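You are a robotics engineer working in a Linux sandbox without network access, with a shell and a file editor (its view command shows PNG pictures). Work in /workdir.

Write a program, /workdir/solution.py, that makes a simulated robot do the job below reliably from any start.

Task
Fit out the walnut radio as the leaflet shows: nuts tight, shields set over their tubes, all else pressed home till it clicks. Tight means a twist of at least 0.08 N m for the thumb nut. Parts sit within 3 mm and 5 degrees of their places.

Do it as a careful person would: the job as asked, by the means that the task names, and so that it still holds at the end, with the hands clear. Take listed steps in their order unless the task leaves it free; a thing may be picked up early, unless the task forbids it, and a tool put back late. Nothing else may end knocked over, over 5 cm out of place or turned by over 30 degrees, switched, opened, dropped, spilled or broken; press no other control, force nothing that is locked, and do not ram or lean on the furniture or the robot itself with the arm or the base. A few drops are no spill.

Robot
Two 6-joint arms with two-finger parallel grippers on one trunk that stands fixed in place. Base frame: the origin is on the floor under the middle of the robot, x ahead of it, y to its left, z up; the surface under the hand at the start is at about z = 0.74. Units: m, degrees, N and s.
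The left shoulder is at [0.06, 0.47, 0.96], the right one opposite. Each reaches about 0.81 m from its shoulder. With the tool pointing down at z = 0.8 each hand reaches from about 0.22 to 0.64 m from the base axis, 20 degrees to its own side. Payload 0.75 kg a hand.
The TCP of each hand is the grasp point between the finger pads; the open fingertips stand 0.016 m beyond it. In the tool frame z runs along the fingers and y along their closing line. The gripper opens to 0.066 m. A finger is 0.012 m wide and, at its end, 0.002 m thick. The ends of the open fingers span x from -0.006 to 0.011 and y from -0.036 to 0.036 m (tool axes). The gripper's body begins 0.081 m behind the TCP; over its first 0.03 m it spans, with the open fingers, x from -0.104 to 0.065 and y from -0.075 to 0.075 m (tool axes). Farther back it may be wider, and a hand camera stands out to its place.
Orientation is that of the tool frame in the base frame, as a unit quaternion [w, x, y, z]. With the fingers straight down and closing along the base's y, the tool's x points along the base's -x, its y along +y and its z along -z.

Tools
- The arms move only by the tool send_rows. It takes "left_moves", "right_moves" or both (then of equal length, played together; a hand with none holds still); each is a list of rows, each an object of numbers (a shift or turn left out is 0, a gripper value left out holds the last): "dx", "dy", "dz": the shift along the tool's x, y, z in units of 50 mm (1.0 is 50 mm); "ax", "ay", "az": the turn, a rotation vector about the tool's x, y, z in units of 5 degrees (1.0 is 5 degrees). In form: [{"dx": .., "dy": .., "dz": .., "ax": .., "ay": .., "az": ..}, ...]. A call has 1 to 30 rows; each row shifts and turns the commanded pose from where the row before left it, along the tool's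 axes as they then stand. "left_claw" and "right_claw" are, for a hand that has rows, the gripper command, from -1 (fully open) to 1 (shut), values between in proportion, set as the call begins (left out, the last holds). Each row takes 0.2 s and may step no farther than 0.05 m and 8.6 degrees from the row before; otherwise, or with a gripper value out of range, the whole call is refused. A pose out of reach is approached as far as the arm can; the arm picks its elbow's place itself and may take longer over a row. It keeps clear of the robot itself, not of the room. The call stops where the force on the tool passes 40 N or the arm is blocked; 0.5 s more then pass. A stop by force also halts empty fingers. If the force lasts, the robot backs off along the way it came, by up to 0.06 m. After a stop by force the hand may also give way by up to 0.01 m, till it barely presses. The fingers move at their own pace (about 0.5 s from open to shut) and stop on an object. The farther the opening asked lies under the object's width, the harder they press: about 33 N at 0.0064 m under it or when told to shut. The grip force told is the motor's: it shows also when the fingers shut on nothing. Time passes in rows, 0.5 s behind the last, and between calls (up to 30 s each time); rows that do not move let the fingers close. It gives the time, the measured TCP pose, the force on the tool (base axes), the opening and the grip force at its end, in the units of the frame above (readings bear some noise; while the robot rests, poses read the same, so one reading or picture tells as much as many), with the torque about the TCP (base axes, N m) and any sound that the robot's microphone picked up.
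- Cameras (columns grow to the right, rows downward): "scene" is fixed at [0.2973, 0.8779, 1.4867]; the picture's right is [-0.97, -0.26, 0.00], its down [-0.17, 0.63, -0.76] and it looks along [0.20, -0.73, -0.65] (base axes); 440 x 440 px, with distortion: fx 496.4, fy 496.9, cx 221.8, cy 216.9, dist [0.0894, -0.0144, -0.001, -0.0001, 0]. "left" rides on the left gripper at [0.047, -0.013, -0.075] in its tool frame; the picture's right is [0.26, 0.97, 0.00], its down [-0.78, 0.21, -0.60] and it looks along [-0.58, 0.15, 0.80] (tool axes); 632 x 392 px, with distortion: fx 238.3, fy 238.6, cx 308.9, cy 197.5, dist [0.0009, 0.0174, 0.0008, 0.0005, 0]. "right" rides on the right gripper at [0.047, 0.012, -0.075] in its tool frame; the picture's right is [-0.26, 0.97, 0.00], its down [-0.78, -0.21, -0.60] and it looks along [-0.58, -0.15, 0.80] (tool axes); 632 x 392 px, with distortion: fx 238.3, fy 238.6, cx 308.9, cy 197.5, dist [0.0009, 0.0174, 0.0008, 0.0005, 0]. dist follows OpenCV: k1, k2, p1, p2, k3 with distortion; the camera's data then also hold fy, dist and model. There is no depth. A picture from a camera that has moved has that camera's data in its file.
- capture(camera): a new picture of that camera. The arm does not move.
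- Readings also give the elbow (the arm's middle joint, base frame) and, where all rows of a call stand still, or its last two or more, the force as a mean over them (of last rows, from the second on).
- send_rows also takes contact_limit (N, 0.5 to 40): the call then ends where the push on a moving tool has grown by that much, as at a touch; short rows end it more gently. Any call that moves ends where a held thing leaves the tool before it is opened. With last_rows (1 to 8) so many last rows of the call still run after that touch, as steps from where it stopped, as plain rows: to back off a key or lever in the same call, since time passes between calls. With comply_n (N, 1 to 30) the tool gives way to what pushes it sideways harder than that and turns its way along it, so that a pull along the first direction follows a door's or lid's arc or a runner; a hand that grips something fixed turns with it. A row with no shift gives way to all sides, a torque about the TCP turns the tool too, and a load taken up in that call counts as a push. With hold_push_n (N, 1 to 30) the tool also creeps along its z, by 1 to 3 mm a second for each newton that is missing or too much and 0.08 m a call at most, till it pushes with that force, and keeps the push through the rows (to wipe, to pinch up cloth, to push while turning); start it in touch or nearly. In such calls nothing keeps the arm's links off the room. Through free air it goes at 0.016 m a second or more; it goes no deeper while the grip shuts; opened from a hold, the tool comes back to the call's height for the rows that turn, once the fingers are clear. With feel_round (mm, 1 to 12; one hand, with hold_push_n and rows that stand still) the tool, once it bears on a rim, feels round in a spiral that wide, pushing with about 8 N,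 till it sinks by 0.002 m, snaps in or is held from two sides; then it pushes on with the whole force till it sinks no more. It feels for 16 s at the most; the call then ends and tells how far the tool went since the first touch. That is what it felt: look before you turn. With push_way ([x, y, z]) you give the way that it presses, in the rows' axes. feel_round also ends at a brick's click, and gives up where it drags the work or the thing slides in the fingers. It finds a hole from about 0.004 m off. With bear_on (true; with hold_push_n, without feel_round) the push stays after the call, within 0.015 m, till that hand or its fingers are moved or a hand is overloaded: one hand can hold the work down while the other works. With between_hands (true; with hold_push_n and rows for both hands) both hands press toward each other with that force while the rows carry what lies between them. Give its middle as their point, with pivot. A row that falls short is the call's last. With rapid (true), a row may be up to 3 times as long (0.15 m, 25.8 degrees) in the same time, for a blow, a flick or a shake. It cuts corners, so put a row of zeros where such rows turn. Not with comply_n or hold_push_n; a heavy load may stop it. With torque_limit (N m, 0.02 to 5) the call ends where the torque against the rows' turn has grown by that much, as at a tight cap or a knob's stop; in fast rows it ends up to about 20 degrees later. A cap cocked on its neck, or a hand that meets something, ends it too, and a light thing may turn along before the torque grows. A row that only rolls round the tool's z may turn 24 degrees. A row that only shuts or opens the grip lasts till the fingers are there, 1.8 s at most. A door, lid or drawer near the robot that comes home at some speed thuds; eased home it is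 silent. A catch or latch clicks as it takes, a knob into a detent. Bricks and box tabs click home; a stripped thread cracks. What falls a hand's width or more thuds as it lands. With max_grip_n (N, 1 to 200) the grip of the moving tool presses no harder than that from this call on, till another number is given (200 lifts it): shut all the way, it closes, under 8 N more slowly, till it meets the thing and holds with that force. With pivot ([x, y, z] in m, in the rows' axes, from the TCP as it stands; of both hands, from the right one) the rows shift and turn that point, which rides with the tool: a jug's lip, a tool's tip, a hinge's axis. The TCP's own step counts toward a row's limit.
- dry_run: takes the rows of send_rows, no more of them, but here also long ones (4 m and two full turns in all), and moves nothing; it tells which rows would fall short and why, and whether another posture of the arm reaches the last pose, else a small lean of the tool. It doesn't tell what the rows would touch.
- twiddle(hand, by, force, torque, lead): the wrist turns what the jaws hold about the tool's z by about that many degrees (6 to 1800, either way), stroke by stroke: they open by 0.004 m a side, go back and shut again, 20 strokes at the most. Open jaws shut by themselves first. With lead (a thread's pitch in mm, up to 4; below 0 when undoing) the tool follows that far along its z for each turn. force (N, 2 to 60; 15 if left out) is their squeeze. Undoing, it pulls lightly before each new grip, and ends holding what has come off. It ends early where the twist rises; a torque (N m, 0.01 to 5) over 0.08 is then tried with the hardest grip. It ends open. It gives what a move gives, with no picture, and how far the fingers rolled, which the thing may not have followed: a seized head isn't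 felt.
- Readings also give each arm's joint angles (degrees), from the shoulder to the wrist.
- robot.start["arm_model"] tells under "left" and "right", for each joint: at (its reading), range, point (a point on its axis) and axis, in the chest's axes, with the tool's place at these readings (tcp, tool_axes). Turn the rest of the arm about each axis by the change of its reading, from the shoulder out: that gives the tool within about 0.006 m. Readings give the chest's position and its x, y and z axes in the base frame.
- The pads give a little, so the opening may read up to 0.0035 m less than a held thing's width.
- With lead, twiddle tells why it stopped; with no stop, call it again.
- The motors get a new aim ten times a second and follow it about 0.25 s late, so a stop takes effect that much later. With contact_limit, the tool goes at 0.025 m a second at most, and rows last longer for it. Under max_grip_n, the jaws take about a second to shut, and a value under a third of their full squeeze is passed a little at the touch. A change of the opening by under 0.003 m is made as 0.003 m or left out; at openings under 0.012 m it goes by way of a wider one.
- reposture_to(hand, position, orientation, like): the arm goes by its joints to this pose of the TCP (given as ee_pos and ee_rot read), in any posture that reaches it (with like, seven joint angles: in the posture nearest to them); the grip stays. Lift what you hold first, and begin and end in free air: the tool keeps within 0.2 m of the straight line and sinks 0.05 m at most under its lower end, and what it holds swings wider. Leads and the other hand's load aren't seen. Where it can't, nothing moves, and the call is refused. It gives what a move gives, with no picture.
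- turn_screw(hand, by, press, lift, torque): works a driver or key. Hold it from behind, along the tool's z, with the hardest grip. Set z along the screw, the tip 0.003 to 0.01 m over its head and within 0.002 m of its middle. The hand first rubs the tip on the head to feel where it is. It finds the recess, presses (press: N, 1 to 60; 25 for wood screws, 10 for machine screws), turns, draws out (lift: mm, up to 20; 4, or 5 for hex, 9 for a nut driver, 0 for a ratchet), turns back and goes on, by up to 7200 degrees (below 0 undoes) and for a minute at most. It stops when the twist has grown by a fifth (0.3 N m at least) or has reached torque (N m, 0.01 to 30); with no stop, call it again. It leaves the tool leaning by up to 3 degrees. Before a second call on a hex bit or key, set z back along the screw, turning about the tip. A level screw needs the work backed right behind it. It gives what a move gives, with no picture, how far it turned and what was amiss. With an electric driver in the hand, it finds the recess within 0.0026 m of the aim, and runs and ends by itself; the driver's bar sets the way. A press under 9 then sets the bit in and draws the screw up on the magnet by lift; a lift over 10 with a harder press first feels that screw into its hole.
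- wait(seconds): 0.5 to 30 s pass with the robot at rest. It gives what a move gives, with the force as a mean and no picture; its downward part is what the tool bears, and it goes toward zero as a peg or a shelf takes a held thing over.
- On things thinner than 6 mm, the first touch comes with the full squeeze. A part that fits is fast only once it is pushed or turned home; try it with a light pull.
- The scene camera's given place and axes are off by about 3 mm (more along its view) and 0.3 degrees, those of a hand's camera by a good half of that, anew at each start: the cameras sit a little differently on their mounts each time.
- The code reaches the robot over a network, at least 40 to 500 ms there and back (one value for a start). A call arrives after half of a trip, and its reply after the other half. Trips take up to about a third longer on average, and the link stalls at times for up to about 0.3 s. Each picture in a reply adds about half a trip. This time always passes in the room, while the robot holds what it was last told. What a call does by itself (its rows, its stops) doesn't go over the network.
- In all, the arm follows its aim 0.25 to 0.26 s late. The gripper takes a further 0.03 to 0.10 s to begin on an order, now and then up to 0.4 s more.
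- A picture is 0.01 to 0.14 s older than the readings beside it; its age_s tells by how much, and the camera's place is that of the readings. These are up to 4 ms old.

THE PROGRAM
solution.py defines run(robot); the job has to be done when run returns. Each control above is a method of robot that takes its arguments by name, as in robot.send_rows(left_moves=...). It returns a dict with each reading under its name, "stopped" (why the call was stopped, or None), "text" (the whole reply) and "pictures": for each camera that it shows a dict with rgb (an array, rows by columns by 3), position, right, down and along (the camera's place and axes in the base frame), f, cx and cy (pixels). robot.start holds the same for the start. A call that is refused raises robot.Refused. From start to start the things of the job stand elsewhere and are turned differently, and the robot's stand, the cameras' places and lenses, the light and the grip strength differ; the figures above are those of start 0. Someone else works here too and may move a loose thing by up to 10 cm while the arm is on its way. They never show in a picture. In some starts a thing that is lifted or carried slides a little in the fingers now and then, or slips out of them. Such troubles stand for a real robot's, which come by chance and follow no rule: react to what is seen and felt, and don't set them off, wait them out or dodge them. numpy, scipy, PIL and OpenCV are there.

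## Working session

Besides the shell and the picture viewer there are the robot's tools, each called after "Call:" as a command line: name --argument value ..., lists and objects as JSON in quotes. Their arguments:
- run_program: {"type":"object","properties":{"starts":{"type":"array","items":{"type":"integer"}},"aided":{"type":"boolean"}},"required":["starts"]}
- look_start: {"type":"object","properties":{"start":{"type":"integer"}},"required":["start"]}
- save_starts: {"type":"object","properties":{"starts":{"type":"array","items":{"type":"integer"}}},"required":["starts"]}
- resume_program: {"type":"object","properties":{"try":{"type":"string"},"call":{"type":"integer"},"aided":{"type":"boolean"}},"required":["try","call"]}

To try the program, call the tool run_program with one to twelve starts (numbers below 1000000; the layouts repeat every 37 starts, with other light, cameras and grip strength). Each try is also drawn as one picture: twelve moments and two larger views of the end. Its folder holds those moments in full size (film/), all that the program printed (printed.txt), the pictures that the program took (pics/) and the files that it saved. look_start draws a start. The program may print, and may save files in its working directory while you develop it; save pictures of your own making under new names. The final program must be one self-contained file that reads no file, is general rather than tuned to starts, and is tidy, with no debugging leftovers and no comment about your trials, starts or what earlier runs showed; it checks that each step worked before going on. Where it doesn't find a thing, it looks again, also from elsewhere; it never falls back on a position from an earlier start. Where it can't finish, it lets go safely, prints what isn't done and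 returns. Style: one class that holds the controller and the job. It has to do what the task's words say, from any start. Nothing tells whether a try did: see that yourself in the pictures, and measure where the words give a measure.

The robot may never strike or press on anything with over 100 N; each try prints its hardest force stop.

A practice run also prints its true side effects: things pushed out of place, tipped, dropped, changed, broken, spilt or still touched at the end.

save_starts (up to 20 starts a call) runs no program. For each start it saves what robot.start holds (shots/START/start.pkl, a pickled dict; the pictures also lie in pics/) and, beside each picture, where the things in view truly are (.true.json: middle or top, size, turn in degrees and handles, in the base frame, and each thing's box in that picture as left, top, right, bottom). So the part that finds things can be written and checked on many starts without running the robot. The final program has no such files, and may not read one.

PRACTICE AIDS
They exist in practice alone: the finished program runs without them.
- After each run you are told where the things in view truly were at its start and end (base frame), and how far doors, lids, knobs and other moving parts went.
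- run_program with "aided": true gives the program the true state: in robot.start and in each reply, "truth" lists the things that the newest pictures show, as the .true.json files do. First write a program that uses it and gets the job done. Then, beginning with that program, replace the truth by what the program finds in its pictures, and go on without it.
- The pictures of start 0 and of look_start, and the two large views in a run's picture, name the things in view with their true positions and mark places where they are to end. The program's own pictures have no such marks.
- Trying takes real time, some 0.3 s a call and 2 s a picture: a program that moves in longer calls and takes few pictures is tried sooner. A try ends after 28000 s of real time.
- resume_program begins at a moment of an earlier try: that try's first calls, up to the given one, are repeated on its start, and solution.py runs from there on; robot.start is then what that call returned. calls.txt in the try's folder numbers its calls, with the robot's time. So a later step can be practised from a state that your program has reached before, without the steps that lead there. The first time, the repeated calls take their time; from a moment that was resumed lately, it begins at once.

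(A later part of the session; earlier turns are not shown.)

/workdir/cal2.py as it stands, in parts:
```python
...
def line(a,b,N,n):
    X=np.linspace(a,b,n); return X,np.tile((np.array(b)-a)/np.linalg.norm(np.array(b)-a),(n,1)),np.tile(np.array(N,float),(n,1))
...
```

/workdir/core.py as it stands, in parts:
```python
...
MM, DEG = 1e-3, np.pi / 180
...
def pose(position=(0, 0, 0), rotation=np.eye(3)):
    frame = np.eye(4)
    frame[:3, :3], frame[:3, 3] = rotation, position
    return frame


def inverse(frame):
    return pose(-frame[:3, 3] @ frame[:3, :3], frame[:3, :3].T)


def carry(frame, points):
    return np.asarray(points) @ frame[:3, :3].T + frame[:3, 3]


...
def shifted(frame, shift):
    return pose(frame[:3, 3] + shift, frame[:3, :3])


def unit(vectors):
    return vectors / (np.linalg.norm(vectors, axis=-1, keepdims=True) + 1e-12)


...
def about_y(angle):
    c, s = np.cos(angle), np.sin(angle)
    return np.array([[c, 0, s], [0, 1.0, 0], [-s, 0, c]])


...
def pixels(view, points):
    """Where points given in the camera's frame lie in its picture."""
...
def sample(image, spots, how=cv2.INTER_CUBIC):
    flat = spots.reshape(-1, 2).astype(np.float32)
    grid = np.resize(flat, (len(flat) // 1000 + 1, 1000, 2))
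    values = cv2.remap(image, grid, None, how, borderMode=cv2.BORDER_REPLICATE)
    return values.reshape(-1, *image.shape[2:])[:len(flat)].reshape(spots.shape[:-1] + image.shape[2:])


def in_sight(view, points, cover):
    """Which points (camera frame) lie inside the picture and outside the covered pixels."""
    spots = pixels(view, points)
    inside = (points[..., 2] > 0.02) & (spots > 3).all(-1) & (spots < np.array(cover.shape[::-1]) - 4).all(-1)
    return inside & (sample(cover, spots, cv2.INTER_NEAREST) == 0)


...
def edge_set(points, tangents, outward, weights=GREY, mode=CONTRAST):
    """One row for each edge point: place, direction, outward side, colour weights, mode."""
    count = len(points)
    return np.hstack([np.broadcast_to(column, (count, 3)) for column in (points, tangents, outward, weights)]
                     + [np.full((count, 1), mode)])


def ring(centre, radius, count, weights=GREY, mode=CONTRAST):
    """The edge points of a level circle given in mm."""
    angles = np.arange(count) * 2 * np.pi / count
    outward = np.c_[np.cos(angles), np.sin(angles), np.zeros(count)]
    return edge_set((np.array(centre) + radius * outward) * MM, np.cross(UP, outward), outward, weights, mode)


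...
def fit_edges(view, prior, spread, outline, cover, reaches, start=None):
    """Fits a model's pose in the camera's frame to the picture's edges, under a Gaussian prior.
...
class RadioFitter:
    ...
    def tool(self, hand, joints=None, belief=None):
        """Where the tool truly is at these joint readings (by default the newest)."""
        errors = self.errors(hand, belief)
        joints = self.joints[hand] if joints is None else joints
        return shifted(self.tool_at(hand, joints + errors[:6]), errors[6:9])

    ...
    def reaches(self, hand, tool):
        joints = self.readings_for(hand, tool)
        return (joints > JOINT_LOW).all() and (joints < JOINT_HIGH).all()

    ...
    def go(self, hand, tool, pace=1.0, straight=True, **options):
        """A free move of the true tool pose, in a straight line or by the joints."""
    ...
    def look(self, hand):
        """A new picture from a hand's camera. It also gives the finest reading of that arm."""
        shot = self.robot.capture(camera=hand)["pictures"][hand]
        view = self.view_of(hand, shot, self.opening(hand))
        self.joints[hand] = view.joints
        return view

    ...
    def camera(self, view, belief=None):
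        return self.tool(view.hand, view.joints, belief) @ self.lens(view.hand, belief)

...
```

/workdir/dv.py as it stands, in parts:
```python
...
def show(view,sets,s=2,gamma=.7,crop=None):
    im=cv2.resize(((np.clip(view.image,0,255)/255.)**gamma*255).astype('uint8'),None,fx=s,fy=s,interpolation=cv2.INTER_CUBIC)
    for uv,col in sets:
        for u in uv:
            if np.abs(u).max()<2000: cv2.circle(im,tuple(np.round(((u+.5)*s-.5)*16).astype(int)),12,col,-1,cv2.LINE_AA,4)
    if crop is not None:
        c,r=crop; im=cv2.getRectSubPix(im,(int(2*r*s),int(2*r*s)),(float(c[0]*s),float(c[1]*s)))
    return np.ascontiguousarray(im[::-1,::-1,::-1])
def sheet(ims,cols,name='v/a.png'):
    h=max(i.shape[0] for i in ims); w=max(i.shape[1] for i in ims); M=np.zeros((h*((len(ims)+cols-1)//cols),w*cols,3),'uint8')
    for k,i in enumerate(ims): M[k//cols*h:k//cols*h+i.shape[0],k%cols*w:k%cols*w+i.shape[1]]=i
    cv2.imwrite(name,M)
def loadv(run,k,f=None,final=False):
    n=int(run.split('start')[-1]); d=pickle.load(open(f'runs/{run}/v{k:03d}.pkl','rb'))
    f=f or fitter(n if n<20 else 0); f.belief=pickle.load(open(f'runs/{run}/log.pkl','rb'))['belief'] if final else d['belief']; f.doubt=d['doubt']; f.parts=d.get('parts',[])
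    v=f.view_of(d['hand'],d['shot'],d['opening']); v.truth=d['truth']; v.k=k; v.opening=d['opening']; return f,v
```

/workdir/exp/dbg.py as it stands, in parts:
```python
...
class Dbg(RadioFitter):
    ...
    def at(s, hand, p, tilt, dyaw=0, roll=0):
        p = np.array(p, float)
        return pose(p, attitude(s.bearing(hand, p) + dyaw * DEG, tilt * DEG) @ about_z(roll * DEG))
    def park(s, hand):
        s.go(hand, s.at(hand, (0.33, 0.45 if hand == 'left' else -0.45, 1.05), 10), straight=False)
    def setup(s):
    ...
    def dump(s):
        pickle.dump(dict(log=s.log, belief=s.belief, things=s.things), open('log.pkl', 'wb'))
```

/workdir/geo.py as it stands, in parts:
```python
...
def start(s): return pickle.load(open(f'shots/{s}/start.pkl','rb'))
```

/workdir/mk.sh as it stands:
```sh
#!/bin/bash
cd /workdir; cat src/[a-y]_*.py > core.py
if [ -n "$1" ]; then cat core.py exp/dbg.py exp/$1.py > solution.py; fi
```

View /workdir/v/a.png

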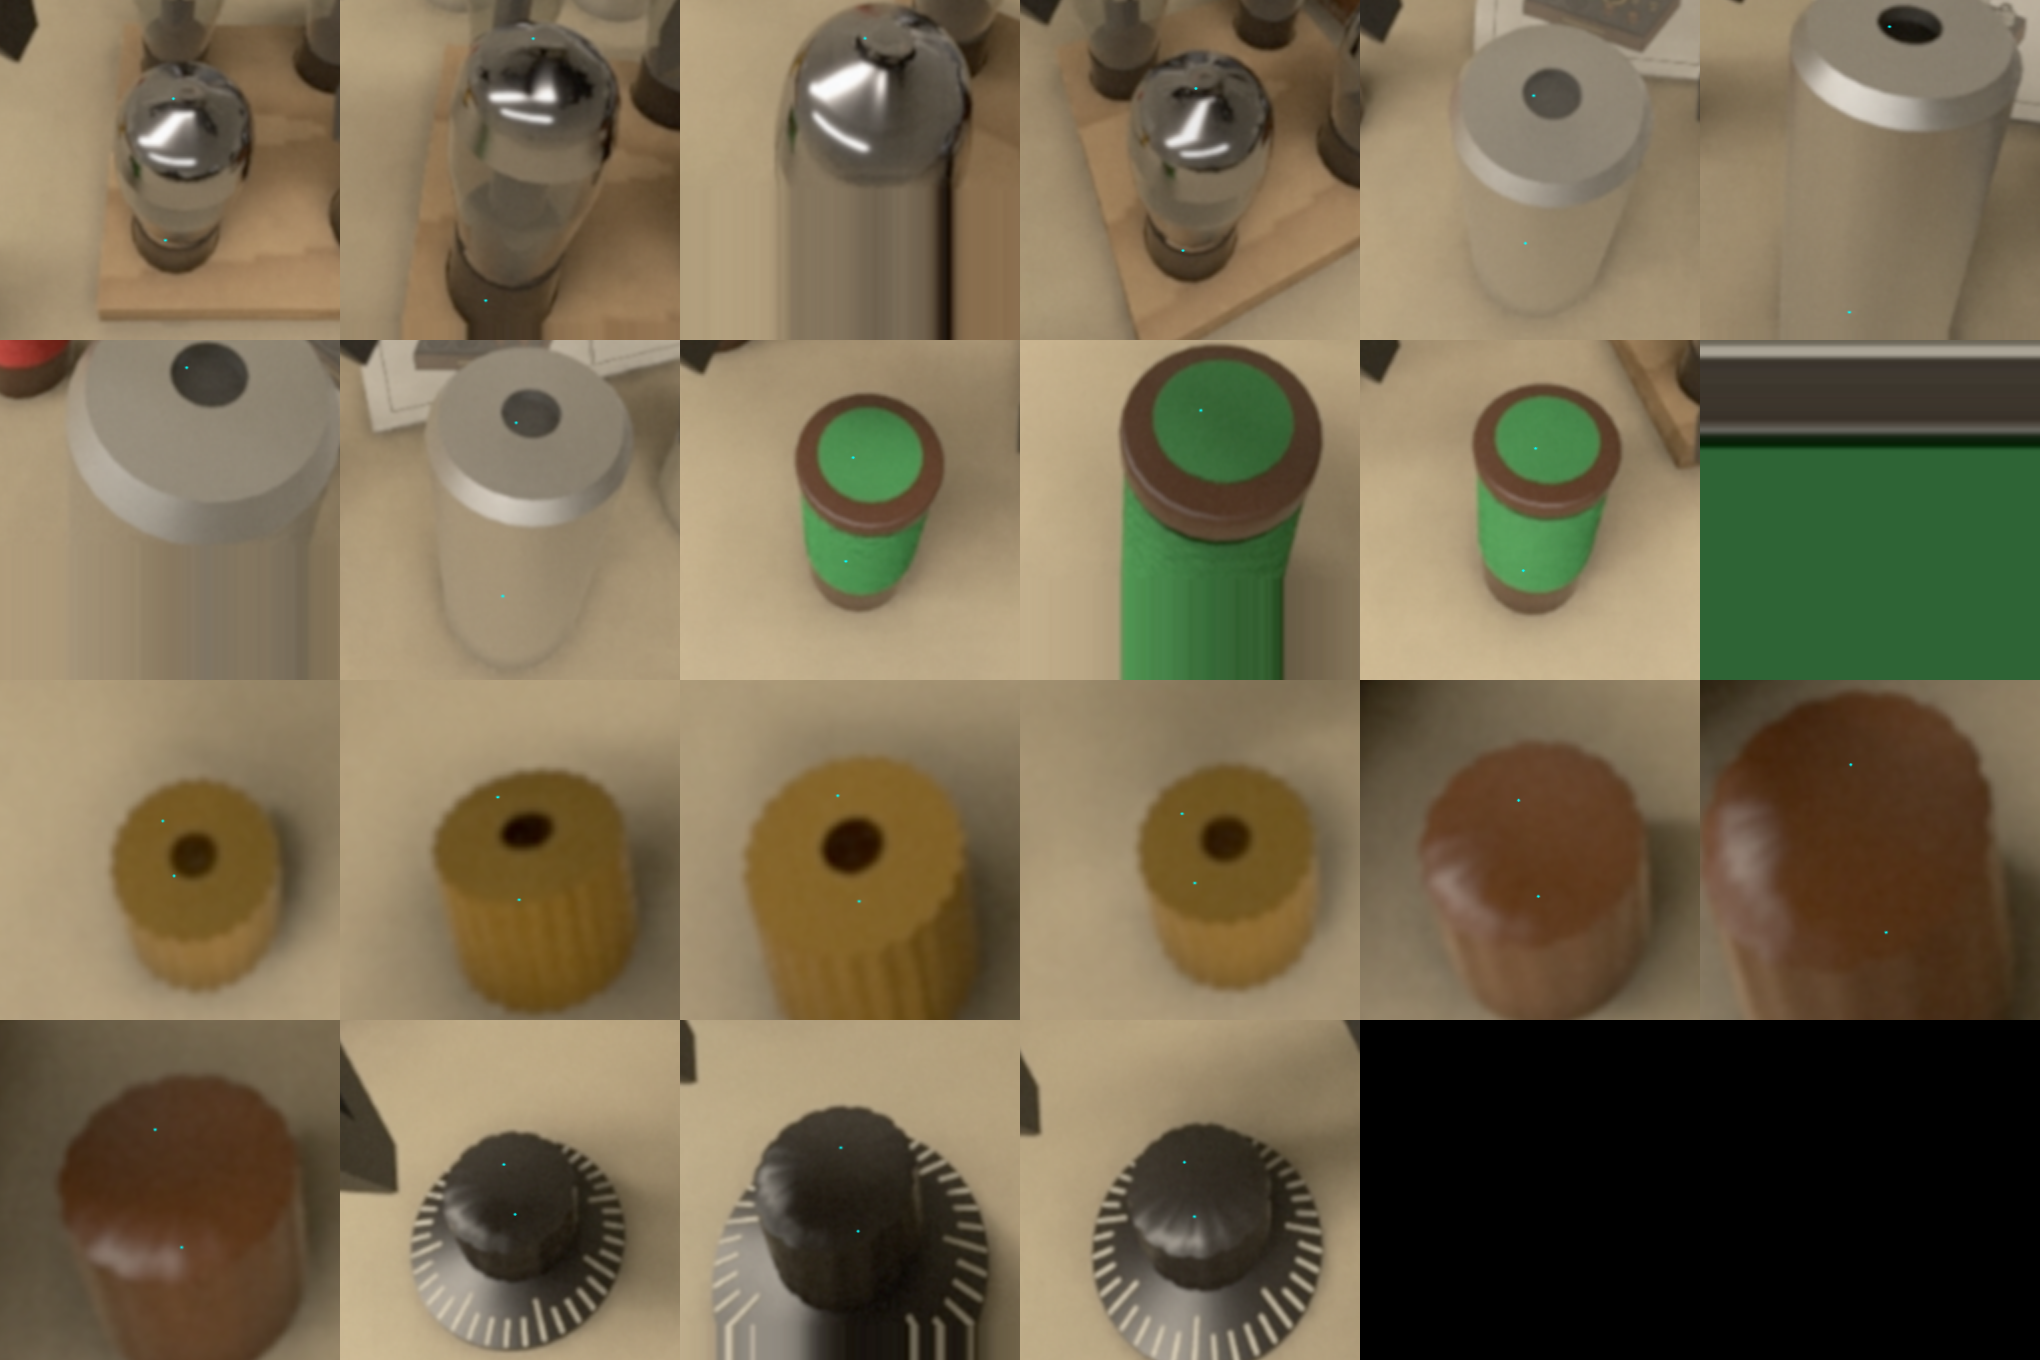

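```bash
cd /workdir; cat >> dv.py <<'E'
def ortho(f,v,z,x=(.25,.85),y=(-.55,.65),res=.001):
    X,Y=np.meshgrid(np.arange(x[1],x[0],-res),np.arange(y[1],y[0],-res),indexing='ij')
    P=carry(inverse(f.camera(v)),np.stack([X,Y,0*X+z],-1)); im=sample(v.image,pixels(v,P)); im[~in_sight(v,P,v.fingers)]*=.3
    im=np.ascontiguousarray(np.clip(im,0,255).astype('uint8')[...,::-1])
    for a in np.arange(np.ceil(x[0]*10)/10,x[1],.1): r=int((x[1]-a)/res); cv2.line(im,(0,r),(9999,r),(255,200,0),1); cv2.putText(im,'%.1f'%a,(2,r-2),0,.4,(255,255,0))
    for a in np.arange(np.ceil(y[0]*10)/10,y[1],.1): r=int((y[1]-a)/res); cv2.line(im,(r,0),(r,9999),(255,200,0),1); cv2.putText(im,'%.1f'%a,(r+2,12),0,.4,(255,255,0))
    return im
E
python - <<'E'
from dv import *
f,v=loadv('008_start1',24); sheet([show(v,[],1.2),ortho(f,v,.74,(.4,.85),(-.55,0))],2)
E
```

```text
(no output)
```

View /workdir/v/a.png

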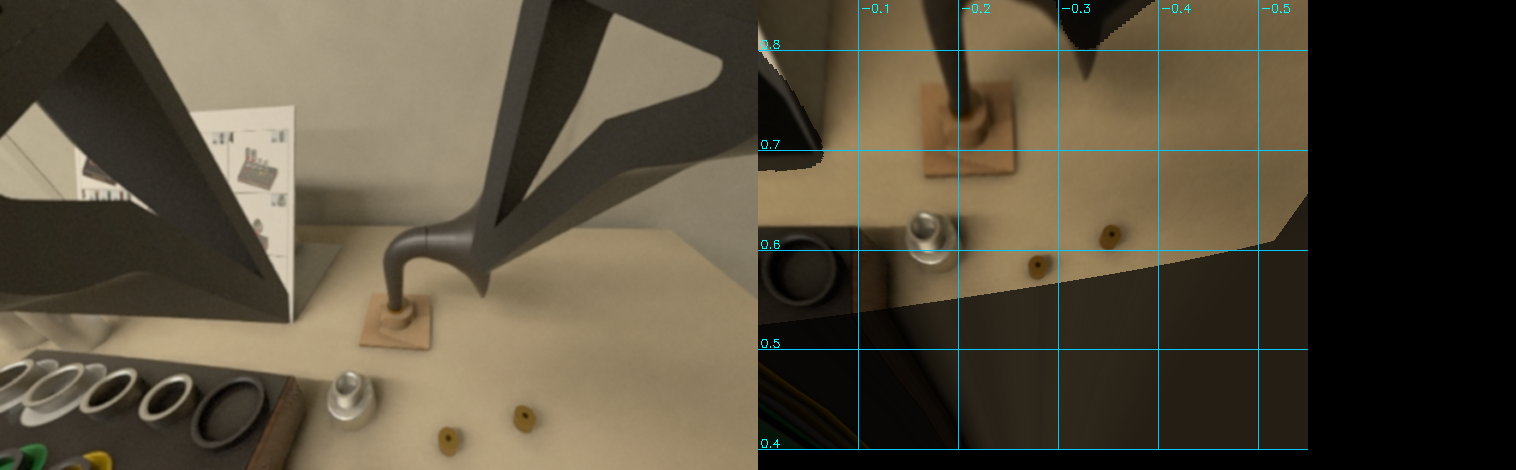

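```bash
cd /workdir; cat > exp/e2.py <<'E'
def run(robot):
    s = Dbg(robot); s.setup()
    def views(h, name, top, lst):
        print(name, s.n + 1, end=': ')
        first = True
        for tilt, dy, up, back in lst:
            T = s.at(h, np.add(top, (0, 0, up)), tilt, dy); T = shifted(T, -back * unit(T[:3, 2] * (1, 1, 0)))
            if not s.reaches(h, T): continue
            if first: s.go(h, shifted(T, (0, 0, max(.0, .96 - T[2, 3]))), straight=False)
            first = False
            s.go(h, T); s.look(h)
        print(s.n)
        s.go(h, shifted(s.tool(h), (0, 0, max(0, .98 - s.tool(h)[2, 3]))))
    h = 'left'
    views(h, 'tube', (.470, .247, .836), ((30, 0, -.02, .05), (45, 0, -.03, .06), (45, 30, -.03, .05), (45, -15, -.02, .06), (20, 0, -.01, .045), (10, 0, .02, .0)))
    views(h, 'coil', (.529, .480, .802), ((30, 0, -.01, .05), (45, 0, -.01, .05), (45, 30, -.02, .04), (30, 20, -.02, .03), (10, 0, .02, .0)))
    views(h, 'shield', (.644, .325, .84), ((35, -35, -.0, .05), (40, -45, -.01, .05), (30, -40, .0, .04), (25, 0, .02, .02)))
    s.park(h); h = 'right'
    views(h, 'dial', (.367, -.271, .764), ((10, 0, .02, .0), (30, 0, .01, .045), (40, -30, .02, .05), (20, -40, .01, .04), (20, 20, .02, .03)))
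    views(h, 'knob', (.446, -.172, .764), ((10, 0, .02, .0), (35, 0, .01, .03), (40, -30, .015, .03), (20, -20, .02, .02)))
    views(h, 'nut', (.611, -.348, .754), ((20, 0, .02, .0), (35, 0, .01, .025), (45, -30, .015, .03), (30, 20, .02, .02)))
    views(h, 'driver', (.603, -.178, .786), ((20, 0, .02, .0), (35, 0, .01, .04), (45, 20, .0, .05), (45, 0, .01, .05), (30, 20, .02, .02), (30, -20, .02, .02)))
    views(h, 'horn', (.718, -.23, .86), ((40, 0, .0, .12), (50, 20, .0, .14), (50, -30, .04, .14), (30, 0, .08, .1), (50, 50, .0, .16), (55, 0, .04, .12), (55, 0, -.02, .1), (40, 0, -.03, .07), (20, 0, .12, .08)))
    s.park(h)
    s.dump()
E
./mk.sh e2
```

```text
(no output)
```

Call:
run_program --starts '[1]' --aided true

```text
start 1: the program ran to its end; ended at 176 s after 96 calls; force stops 0; side effects: none; picture: runs/009_start1/film.png
truly, at the start (base frame, m): walnut radio middle [0.492, 0.038, 0.78], turned -90.0 degrees; tube shield middle [0.645, 0.237, 0.79], turned -79.0 degrees; tube shield middle [0.647, 0.329, 0.79], turned -114.0 degrees; thumb nut middle [0.584, -0.274, 0.747], turned -112.0 degrees; thumb nut middle [0.614, -0.345, 0.747], turned -61.0 degrees; radio tube middle [0.478, 0.321, 0.791], turned -95.0 degrees; radio tube middle [0.548, 0.316, 0.791], turned -95.0 degrees; radio tube middle [0.473, 0.251, 0.791], turned -95.0 degrees; radio tube middle [0.543, 0.246, 0.791], turned -95.0 degrees; red coil middle [0.694, 0.424, 0.771], turned -78.0 degrees; green coil middle [0.44, 0.41, 0.771], turned -85.0 degrees; yellow coil middle [0.532, 0.484, 0.771], turned -119.0 degrees; tuning dial middle [0.334, -0.133, 0.752], turned -100.0 degrees; tuning dial middle [0.37, -0.268, 0.752], turned -56.0 degrees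; small knob middle [0.449, -0.169, 0.752], turned -73.0 degrees; small knob middle [0.524, -0.205, 0.752], turned -118.0 degrees
truly, at the end (base frame, m): walnut radio middle [0.492, 0.038, 0.78], turned -90.0 degrees; tube shield middle [0.645, 0.237, 0.79], turned -79.0 degrees; tube shield middle [0.647, 0.329, 0.79], turned -114.0 degrees; thumb nut middle [0.584, -0.274, 0.747], turned -112.0 degrees; thumb nut middle [0.614, -0.345, 0.747], turned -61.0 degrees; radio tube middle [0.478, 0.321, 0.791], turned -95.0 degrees; radio tube middle [0.548, 0.316, 0.791], turned -95.0 degrees; radio tube middle [0.473, 0.251, 0.791], turned -95.0 degrees; radio tube middle [0.543, 0.246, 0.791], turned -95.0 degrees; red coil middle [0.694, 0.424, 0.771], turned -78.0 degrees; green coil middle [0.44, 0.41, 0.771], turned -85.0 degrees; yellow coil middle [0.532, 0.484, 0.771], turned -119.0 degrees; tuning dial middle [0.334, -0.133, 0.752], turned -100.0 degrees; tuning dial middle [0.37, -0.268, 0.752], turned -56.0 degrees; small knob middle [0.449, -0.169, 0.752], turned -73.0 degrees; small knob middle [0.524, -0.205, 0.752], turned -118.0 degrees
left acq True 0.850187265917603 681
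left True 0.86 652
left True 0.87 741
left True 0.88 791
left True 0.83 766
left True 0.85 694
right acq True 0.8401937046004843 694
right True 0.8 687
no reach (-0.04, -0.0, 0.15)
right True 0.83 677
right True 0.88 742
right True 0.82 680
[ 0.08  0.01 -0.47 -1.27  0.33 -0.33] [ 0.31  0.06  0.   -1.54  0.66 -4.57] [488.87  34.55  -0.23]
tube 12: 14
coil 15: 15
shield 16: 19
dial 20: 21
knob 22: 24
nut 25: 27
driver 28: 31
horn 32: 37
```

```bash
cd /workdir; python - <<'E'
from dv import *
ims=[]
for k in (12,13,14,15,16,17,19,20,28,29,30,31,32,33,34,35,36,37):
    f,v=loadv('009_start1',k); ims.append(show(v,[],1.)[:,60:-60])
sheet(ims,4)
E
```

```text
(no output)
```

View /workdir/v/a.png

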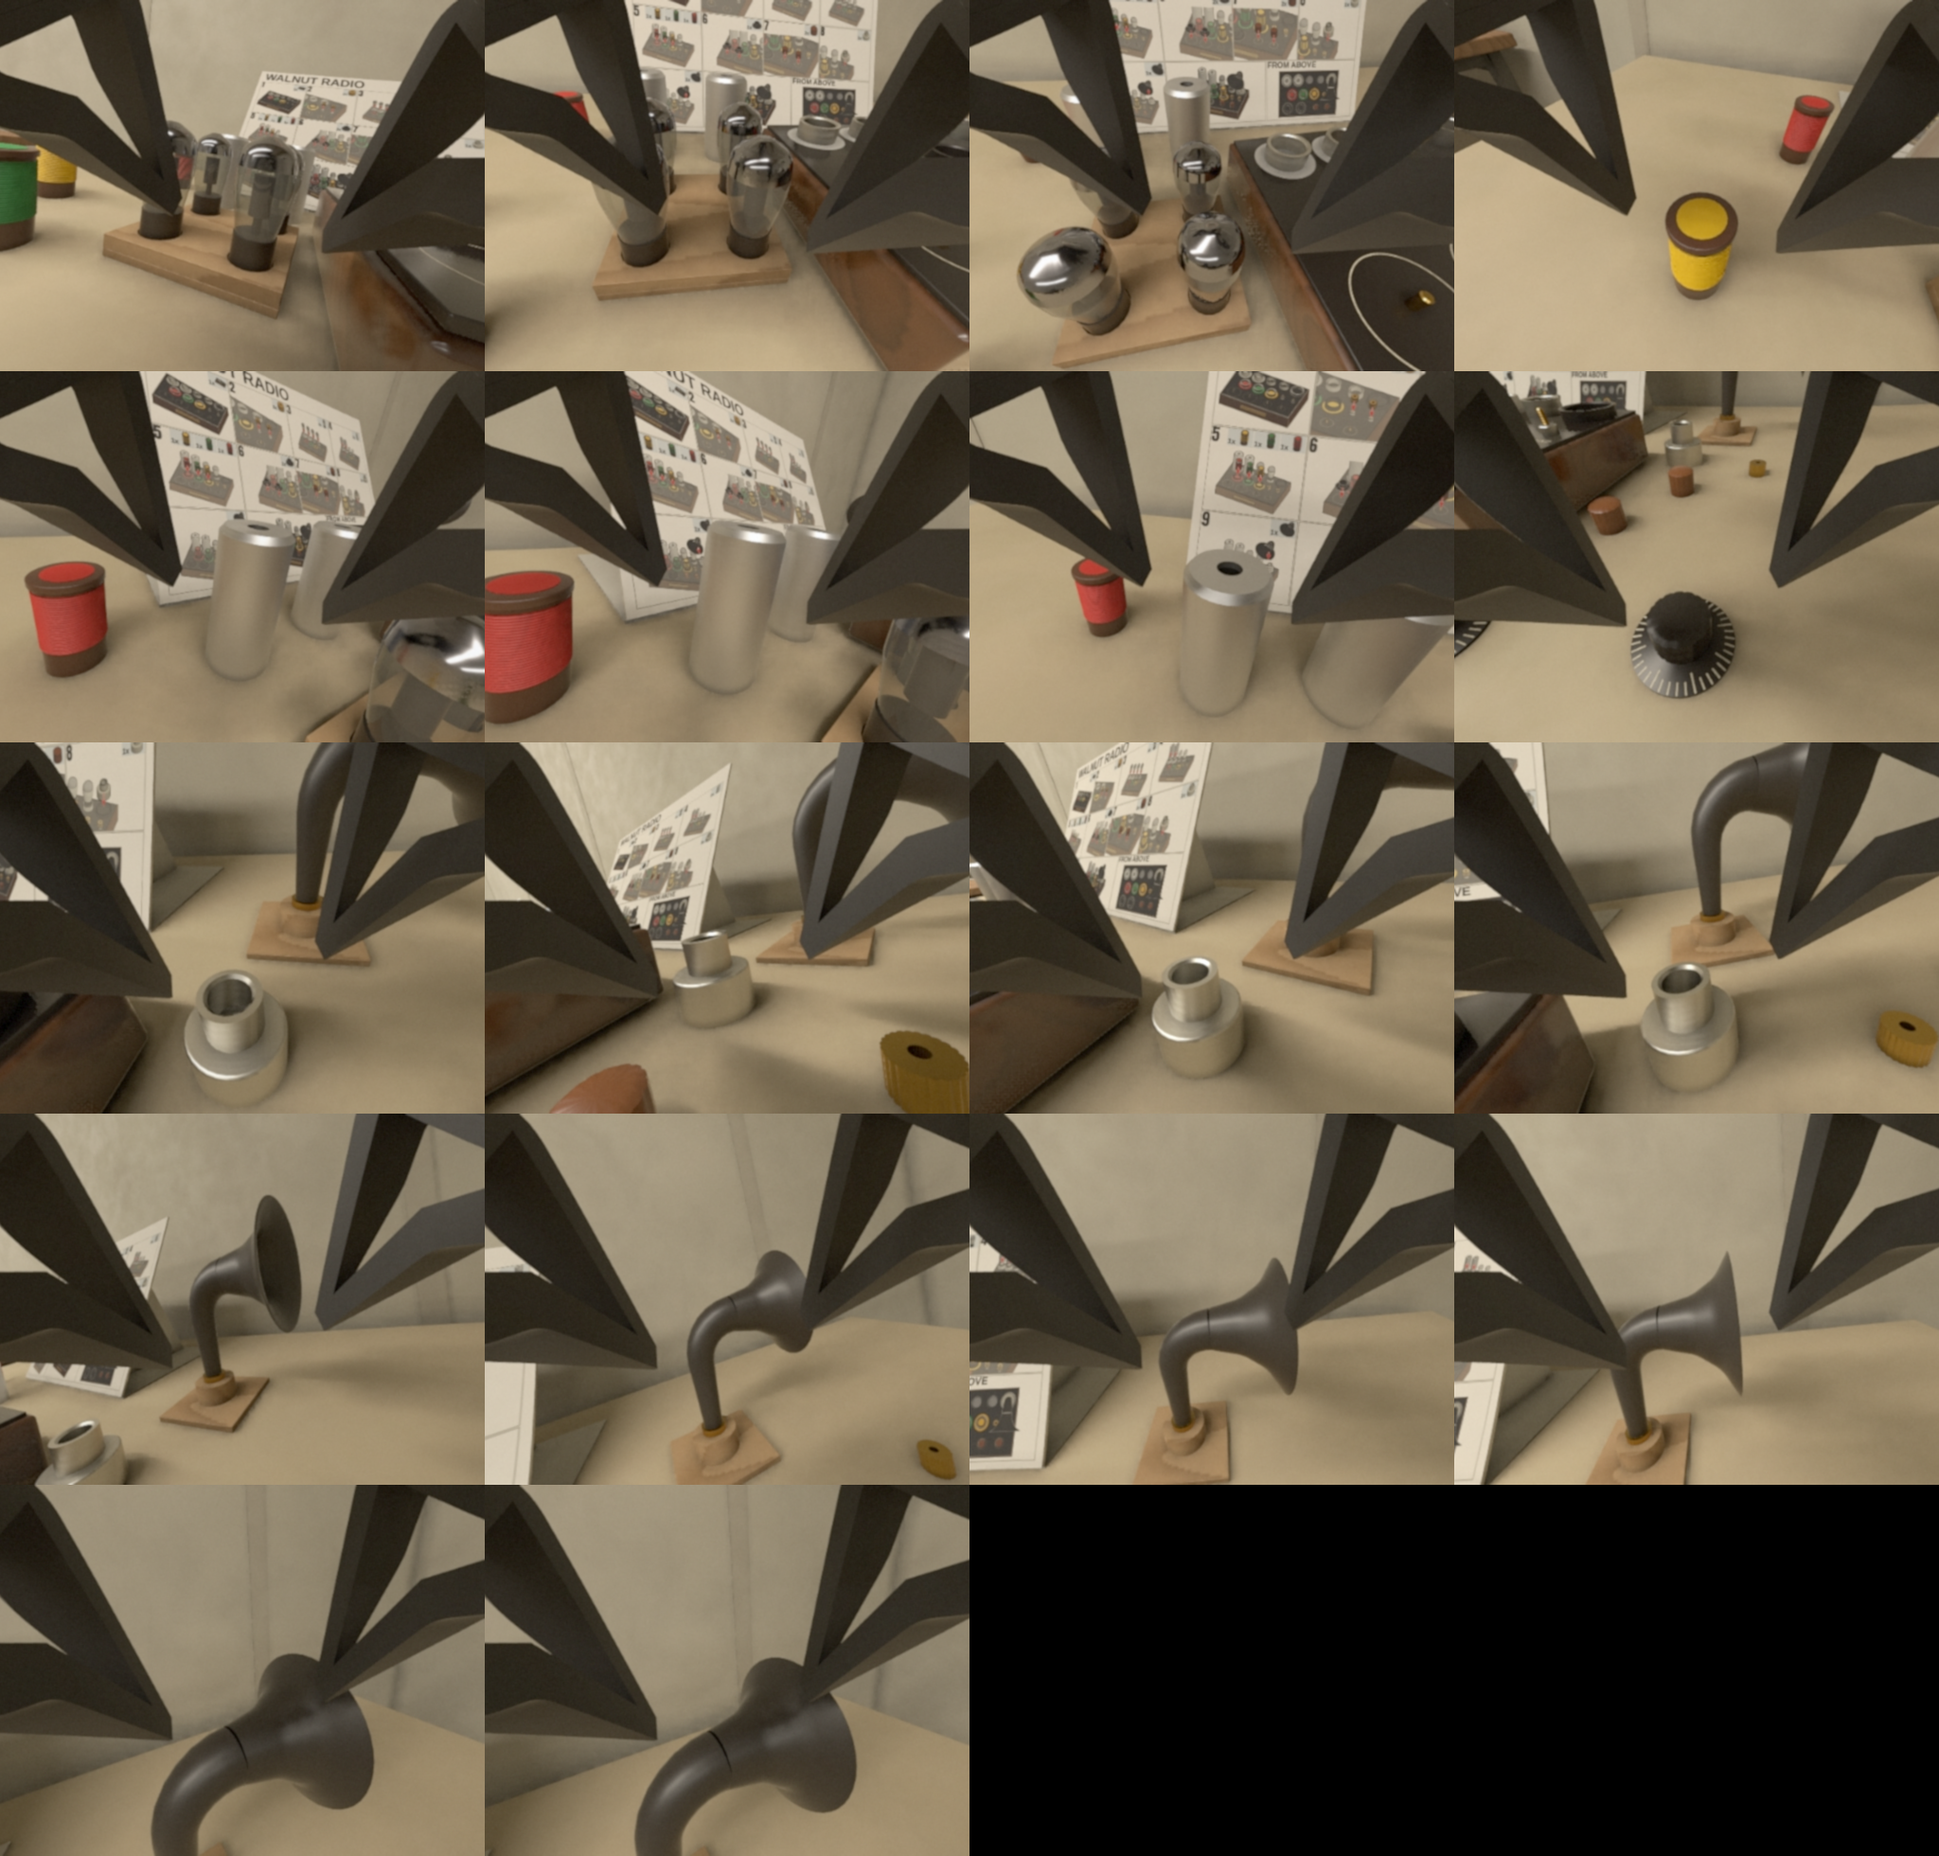

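```bash
cd /workdir; cat > src/c_wshape.py <<'E'

# ---------------------------------------------------------------- the parts' shapes

def make_shape(stations):
    """A body swept by circles. Each station (mm) is radius, height, 1 if its rim shows as an
    edge and, for a bent body, its offset along x and its axis's lean toward x in degrees."""
    table = np.array([tuple(station) + (0,) * (5 - len(station)) for station in stations], float)
    radius, lean = table[:, 0] * MM, table[:, 4] * DEG
    centre = np.c_[table[:, 3], np.zeros(len(table)), table[:, 1]] * MM
    axis = np.c_[np.sin(lean), np.zeros(len(table)), np.cos(lean)]
    run, flare = np.linalg.norm(np.diff(centre, axis=0), axis=1), np.diff(radius)
    normal = unit(np.c_[run, -flare])
    walls, rims = [], []
    for k in np.flatnonzero(run > 0):
        count = int(np.hypot(run[k], flare[k]) / (2 * MM)) + 1
        for t in (np.arange(count) + 0.5) / count:
            walls.append(np.r_[centre[k] + t * (centre[k + 1] - centre[k]), unit(centre[k + 1] - centre[k]),
                               radius[k] + t * flare[k], normal[k]])
    for k, faces in enumerate(zip(np.r_[[(0, -1)], normal], np.r_[normal, [(0, 1)]])):
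        circle = ring((0, 0, 0), table[k, 0], int(2.5 * table[k, 0]) + 14)
        points, tangent, outward = (circle[:, c:c + 3] @ about_y(lean[k]).T for c in (0, 3, 6))
        sides = [radial * outward + axial * axis[k] for radial, axial in faces]
        rims.append(np.c_[edge_set(centre[k] + points, tangent, outward), sides[0], sides[1],
                          np.full(len(points), table[k, 2])])
    solid = run > 0
    cones = Record(start=centre[:-1][solid], axis=unit(np.diff(centre, axis=0))[solid], length=run[solid],
                   radius=radius[:-1][solid], flare=(flare / np.maximum(run, 1e-9))[solid])
    return Record(walls=np.array(walls), rims=np.vstack(rims), cones=cones,
                  height=centre[:, 2].max(), radius=radius.max())


def gap_to(shape, points):
    """About how far points lie outside a body; below zero inside it."""
    cones = shape.cones
    height = points @ cones.axis.T - (cones.start * cones.axis).sum(1)
    squared = (points ** 2).sum(-1, keepdims=True) - 2 * points @ cones.start.T + (cones.start ** 2).sum(1)
    within = np.clip(height, 0, cones.length)
    beside = np.sqrt(np.maximum(squared - height ** 2, 0)) - cones.radius - cones.flare * within
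    beside = np.where(within == height, beside / np.hypot(1, cones.flare), beside)
    return np.where((within == height), beside, np.hypot(np.maximum(beside, 0), height - within)).min(-1)


def outline_of(shape, eye):
    """The edges of a body that an eye sees: its contour and its marked rims."""
    centre, axis, (radius, radial, axial) = shape.walls[:, :3], shape.walls[:, 3:6], shape.walls[:, 6:].T
    height = ((eye - centre) * axis).sum(1)
    toward = eye - centre - height[:, None] * axis
    cosine = (radius - axial / radial * height) / np.linalg.norm(toward, axis=1)
    edges = []
    for side in (1, -1):
        sine = side * np.sqrt(np.maximum(1 - cosine ** 2, 0))
        out = cosine[:, None] * unit(toward) + sine[:, None] * np.cross(axis, unit(toward))
        edges.append(edge_set(centre + radius[:, None] * out, radial[:, None] * axis - axial[:, None] * out,
                              radial[:, None] * out + axial[:, None] * axis)[np.abs(cosine) < 1])
    rims = shape.rims
    below, above = (((eye - rims[:, :3]) * rims[:, c:c + 3]).sum(1) > 0 for c in (13, 16))
    edges = np.vstack(edges + [rims[(below != above) | (below & (rims[:, 19] > 0)), :13]])
    steps = np.geomspace(1.5 * MM, 2.5 * shape.radius, 10)[:, None]
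    rays = edges[:, None, :3] + steps * unit(eye - edges[:, :3])[:, None]
    return edges[gap_to(shape, rays).min(1) > -0.3 * MM]

E
./mk.sh; cat > prof.py <<'E'
from dv import *
import sys
S=dict(
nut=[[9.5,0,1],[9.5,14,1],[2.7,14,1]],
knob=[[13,0,1],[13,20,0],[11.5,22.8,0],[8,24,0]],
dial=[[27,0,1],[27,2,0],[14,8,0],[14,20,0],[12.5,23,0],[9,24,0]],
coil=[[16,0,1],[16,14,0],[17,14,1],[17,57,0],[17.5,57,1],[17.5,61,0],[16.5,62,0],[12.5,62,1]],
shield=[[24,0,1],[24,95,1],[20.5,100,1],[6.2,100,1]],
tube=[[14,0,0],[14,8,1],[14,22,1],[13,22,0],[15,35,0],[17.5,50,0],[19,62,0],[18,71,0],[14,79,0],[8,84,0],[3.5,87,0],[3,90,0]],
driver=[[24,0,1],[24,25,0],[22,28,1],[13,28,0],[13,45,0],[12,46,1],[9.5,46,1]],
)
V=dict(
nut=[('008_start1',range(25,29),(.5815,-.2775,.74)),('009_start1',range(25,28),(.611,-.348,.74))],
knob=[('008_start1',range(29,32),(.446,-.172,.74)),('009_start1',range(22,25),(.446,-.172,.74))],
dial=[('008_start1',range(32,35),(.367,-.271,.74)),('009_start1',range(20,22),(.367,-.271,.74))],
coil=[('008_start1',range(21,24),(.437,.406,.74)),('009_start1',[15],(.529,.48,.74)),('009_start1',[16,17,18],(.691,.42,.74))],
shield=[('008_start1',range(16,21),(.644,.325,.74)),('009_start1',range(16,20),(.644,.325,.74))],
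tube=[('008_start1',range(12,16),(.475,.317,.746)),('009_start1',range(12,15),(.470,.247,.746))],
driver=[('009_start1',range(28,32),(.603,-.178,.74))],
)
def groups(n):
    G=[]
    for run,ks,c in V[n]:
        vs=[]
        for k in ks:
            f,v=loadv(run,k); v.cam=f.camera(v); vs.append(v)
        G.append([vs,pose(c)])
    return G
def place(sh,G,reaches,zs=1.):
    for g in G:
        for R in reaches:
            T=g[1]; cov=np.diag([5*MM,5*MM,zs*MM,1e-5,1e-5,1e-5])**2
            for v in g[0]:
                r=fit_edges(v,inverse(v.cam)@T,cov,lambda e:outline_of(sh,e),v.fingers,(R,)); T=v.cam@r.frame; cov=r.spread+np.diag([.2*MM]*3+[0]*3)**2; v.r=r
            g[1]=T
        print(g[1][:3,3]*1e3,[round(float(v.r.share),2) for v in g[0]])
def draw(sh,G,size=400):
    ims=[]
    for vs,T in G:
        for v in vs:
            F=v.r.frame; e=outline_of(sh,inverse(F)[:3,3]); uv=pixels(v,carry(F,e[:,:3])); r=np.ptp(uv,axis=0).max()/2+8
            if r>300: continue
            ims.append(cv2.resize(show(v,[(uv,(0,255,255))],s=size/2/r,crop=((uv.min(0)+uv.max(0))/2,r)),(size,size)))
    return ims
if __name__=='__main__':
    ims=[]
    for n in sys.argv[1:]:
        sh=make_shape(S[n]); G=groups(n); print(n); place(sh,G,(12,8,5,3)); ims+=draw(sh,G)[-5:]
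    sheet(ims,5)
E
python prof.py tube shield coil driver
```

```text
tube
[479.9637 316.0525 742.6686] [0.35, 0.32, 0.32, 0.41]
[471.8419 248.4185 748.4039] [0.43, 0.29, 0.28]
shield
[647.6733 324.9812 741.0805] [0.54, 0.58, 0.53, 0.57, 0.65]
[647.6546 325.0804 741.1896] [0.71, 0.67, 0.6, 0.57]
coil
[442.8462 406.0585 739.1606] [0.8, 0.72, 0.72]
[535.1437 480.6962 739.2919] [0.71]
[697.5614 419.7975 740.1332] [0.69, 0.62, 0.65]
driver
[ 600.0329 -179.0561  738.3254] [0.45, 0.34, 0.34, 0.41]
```

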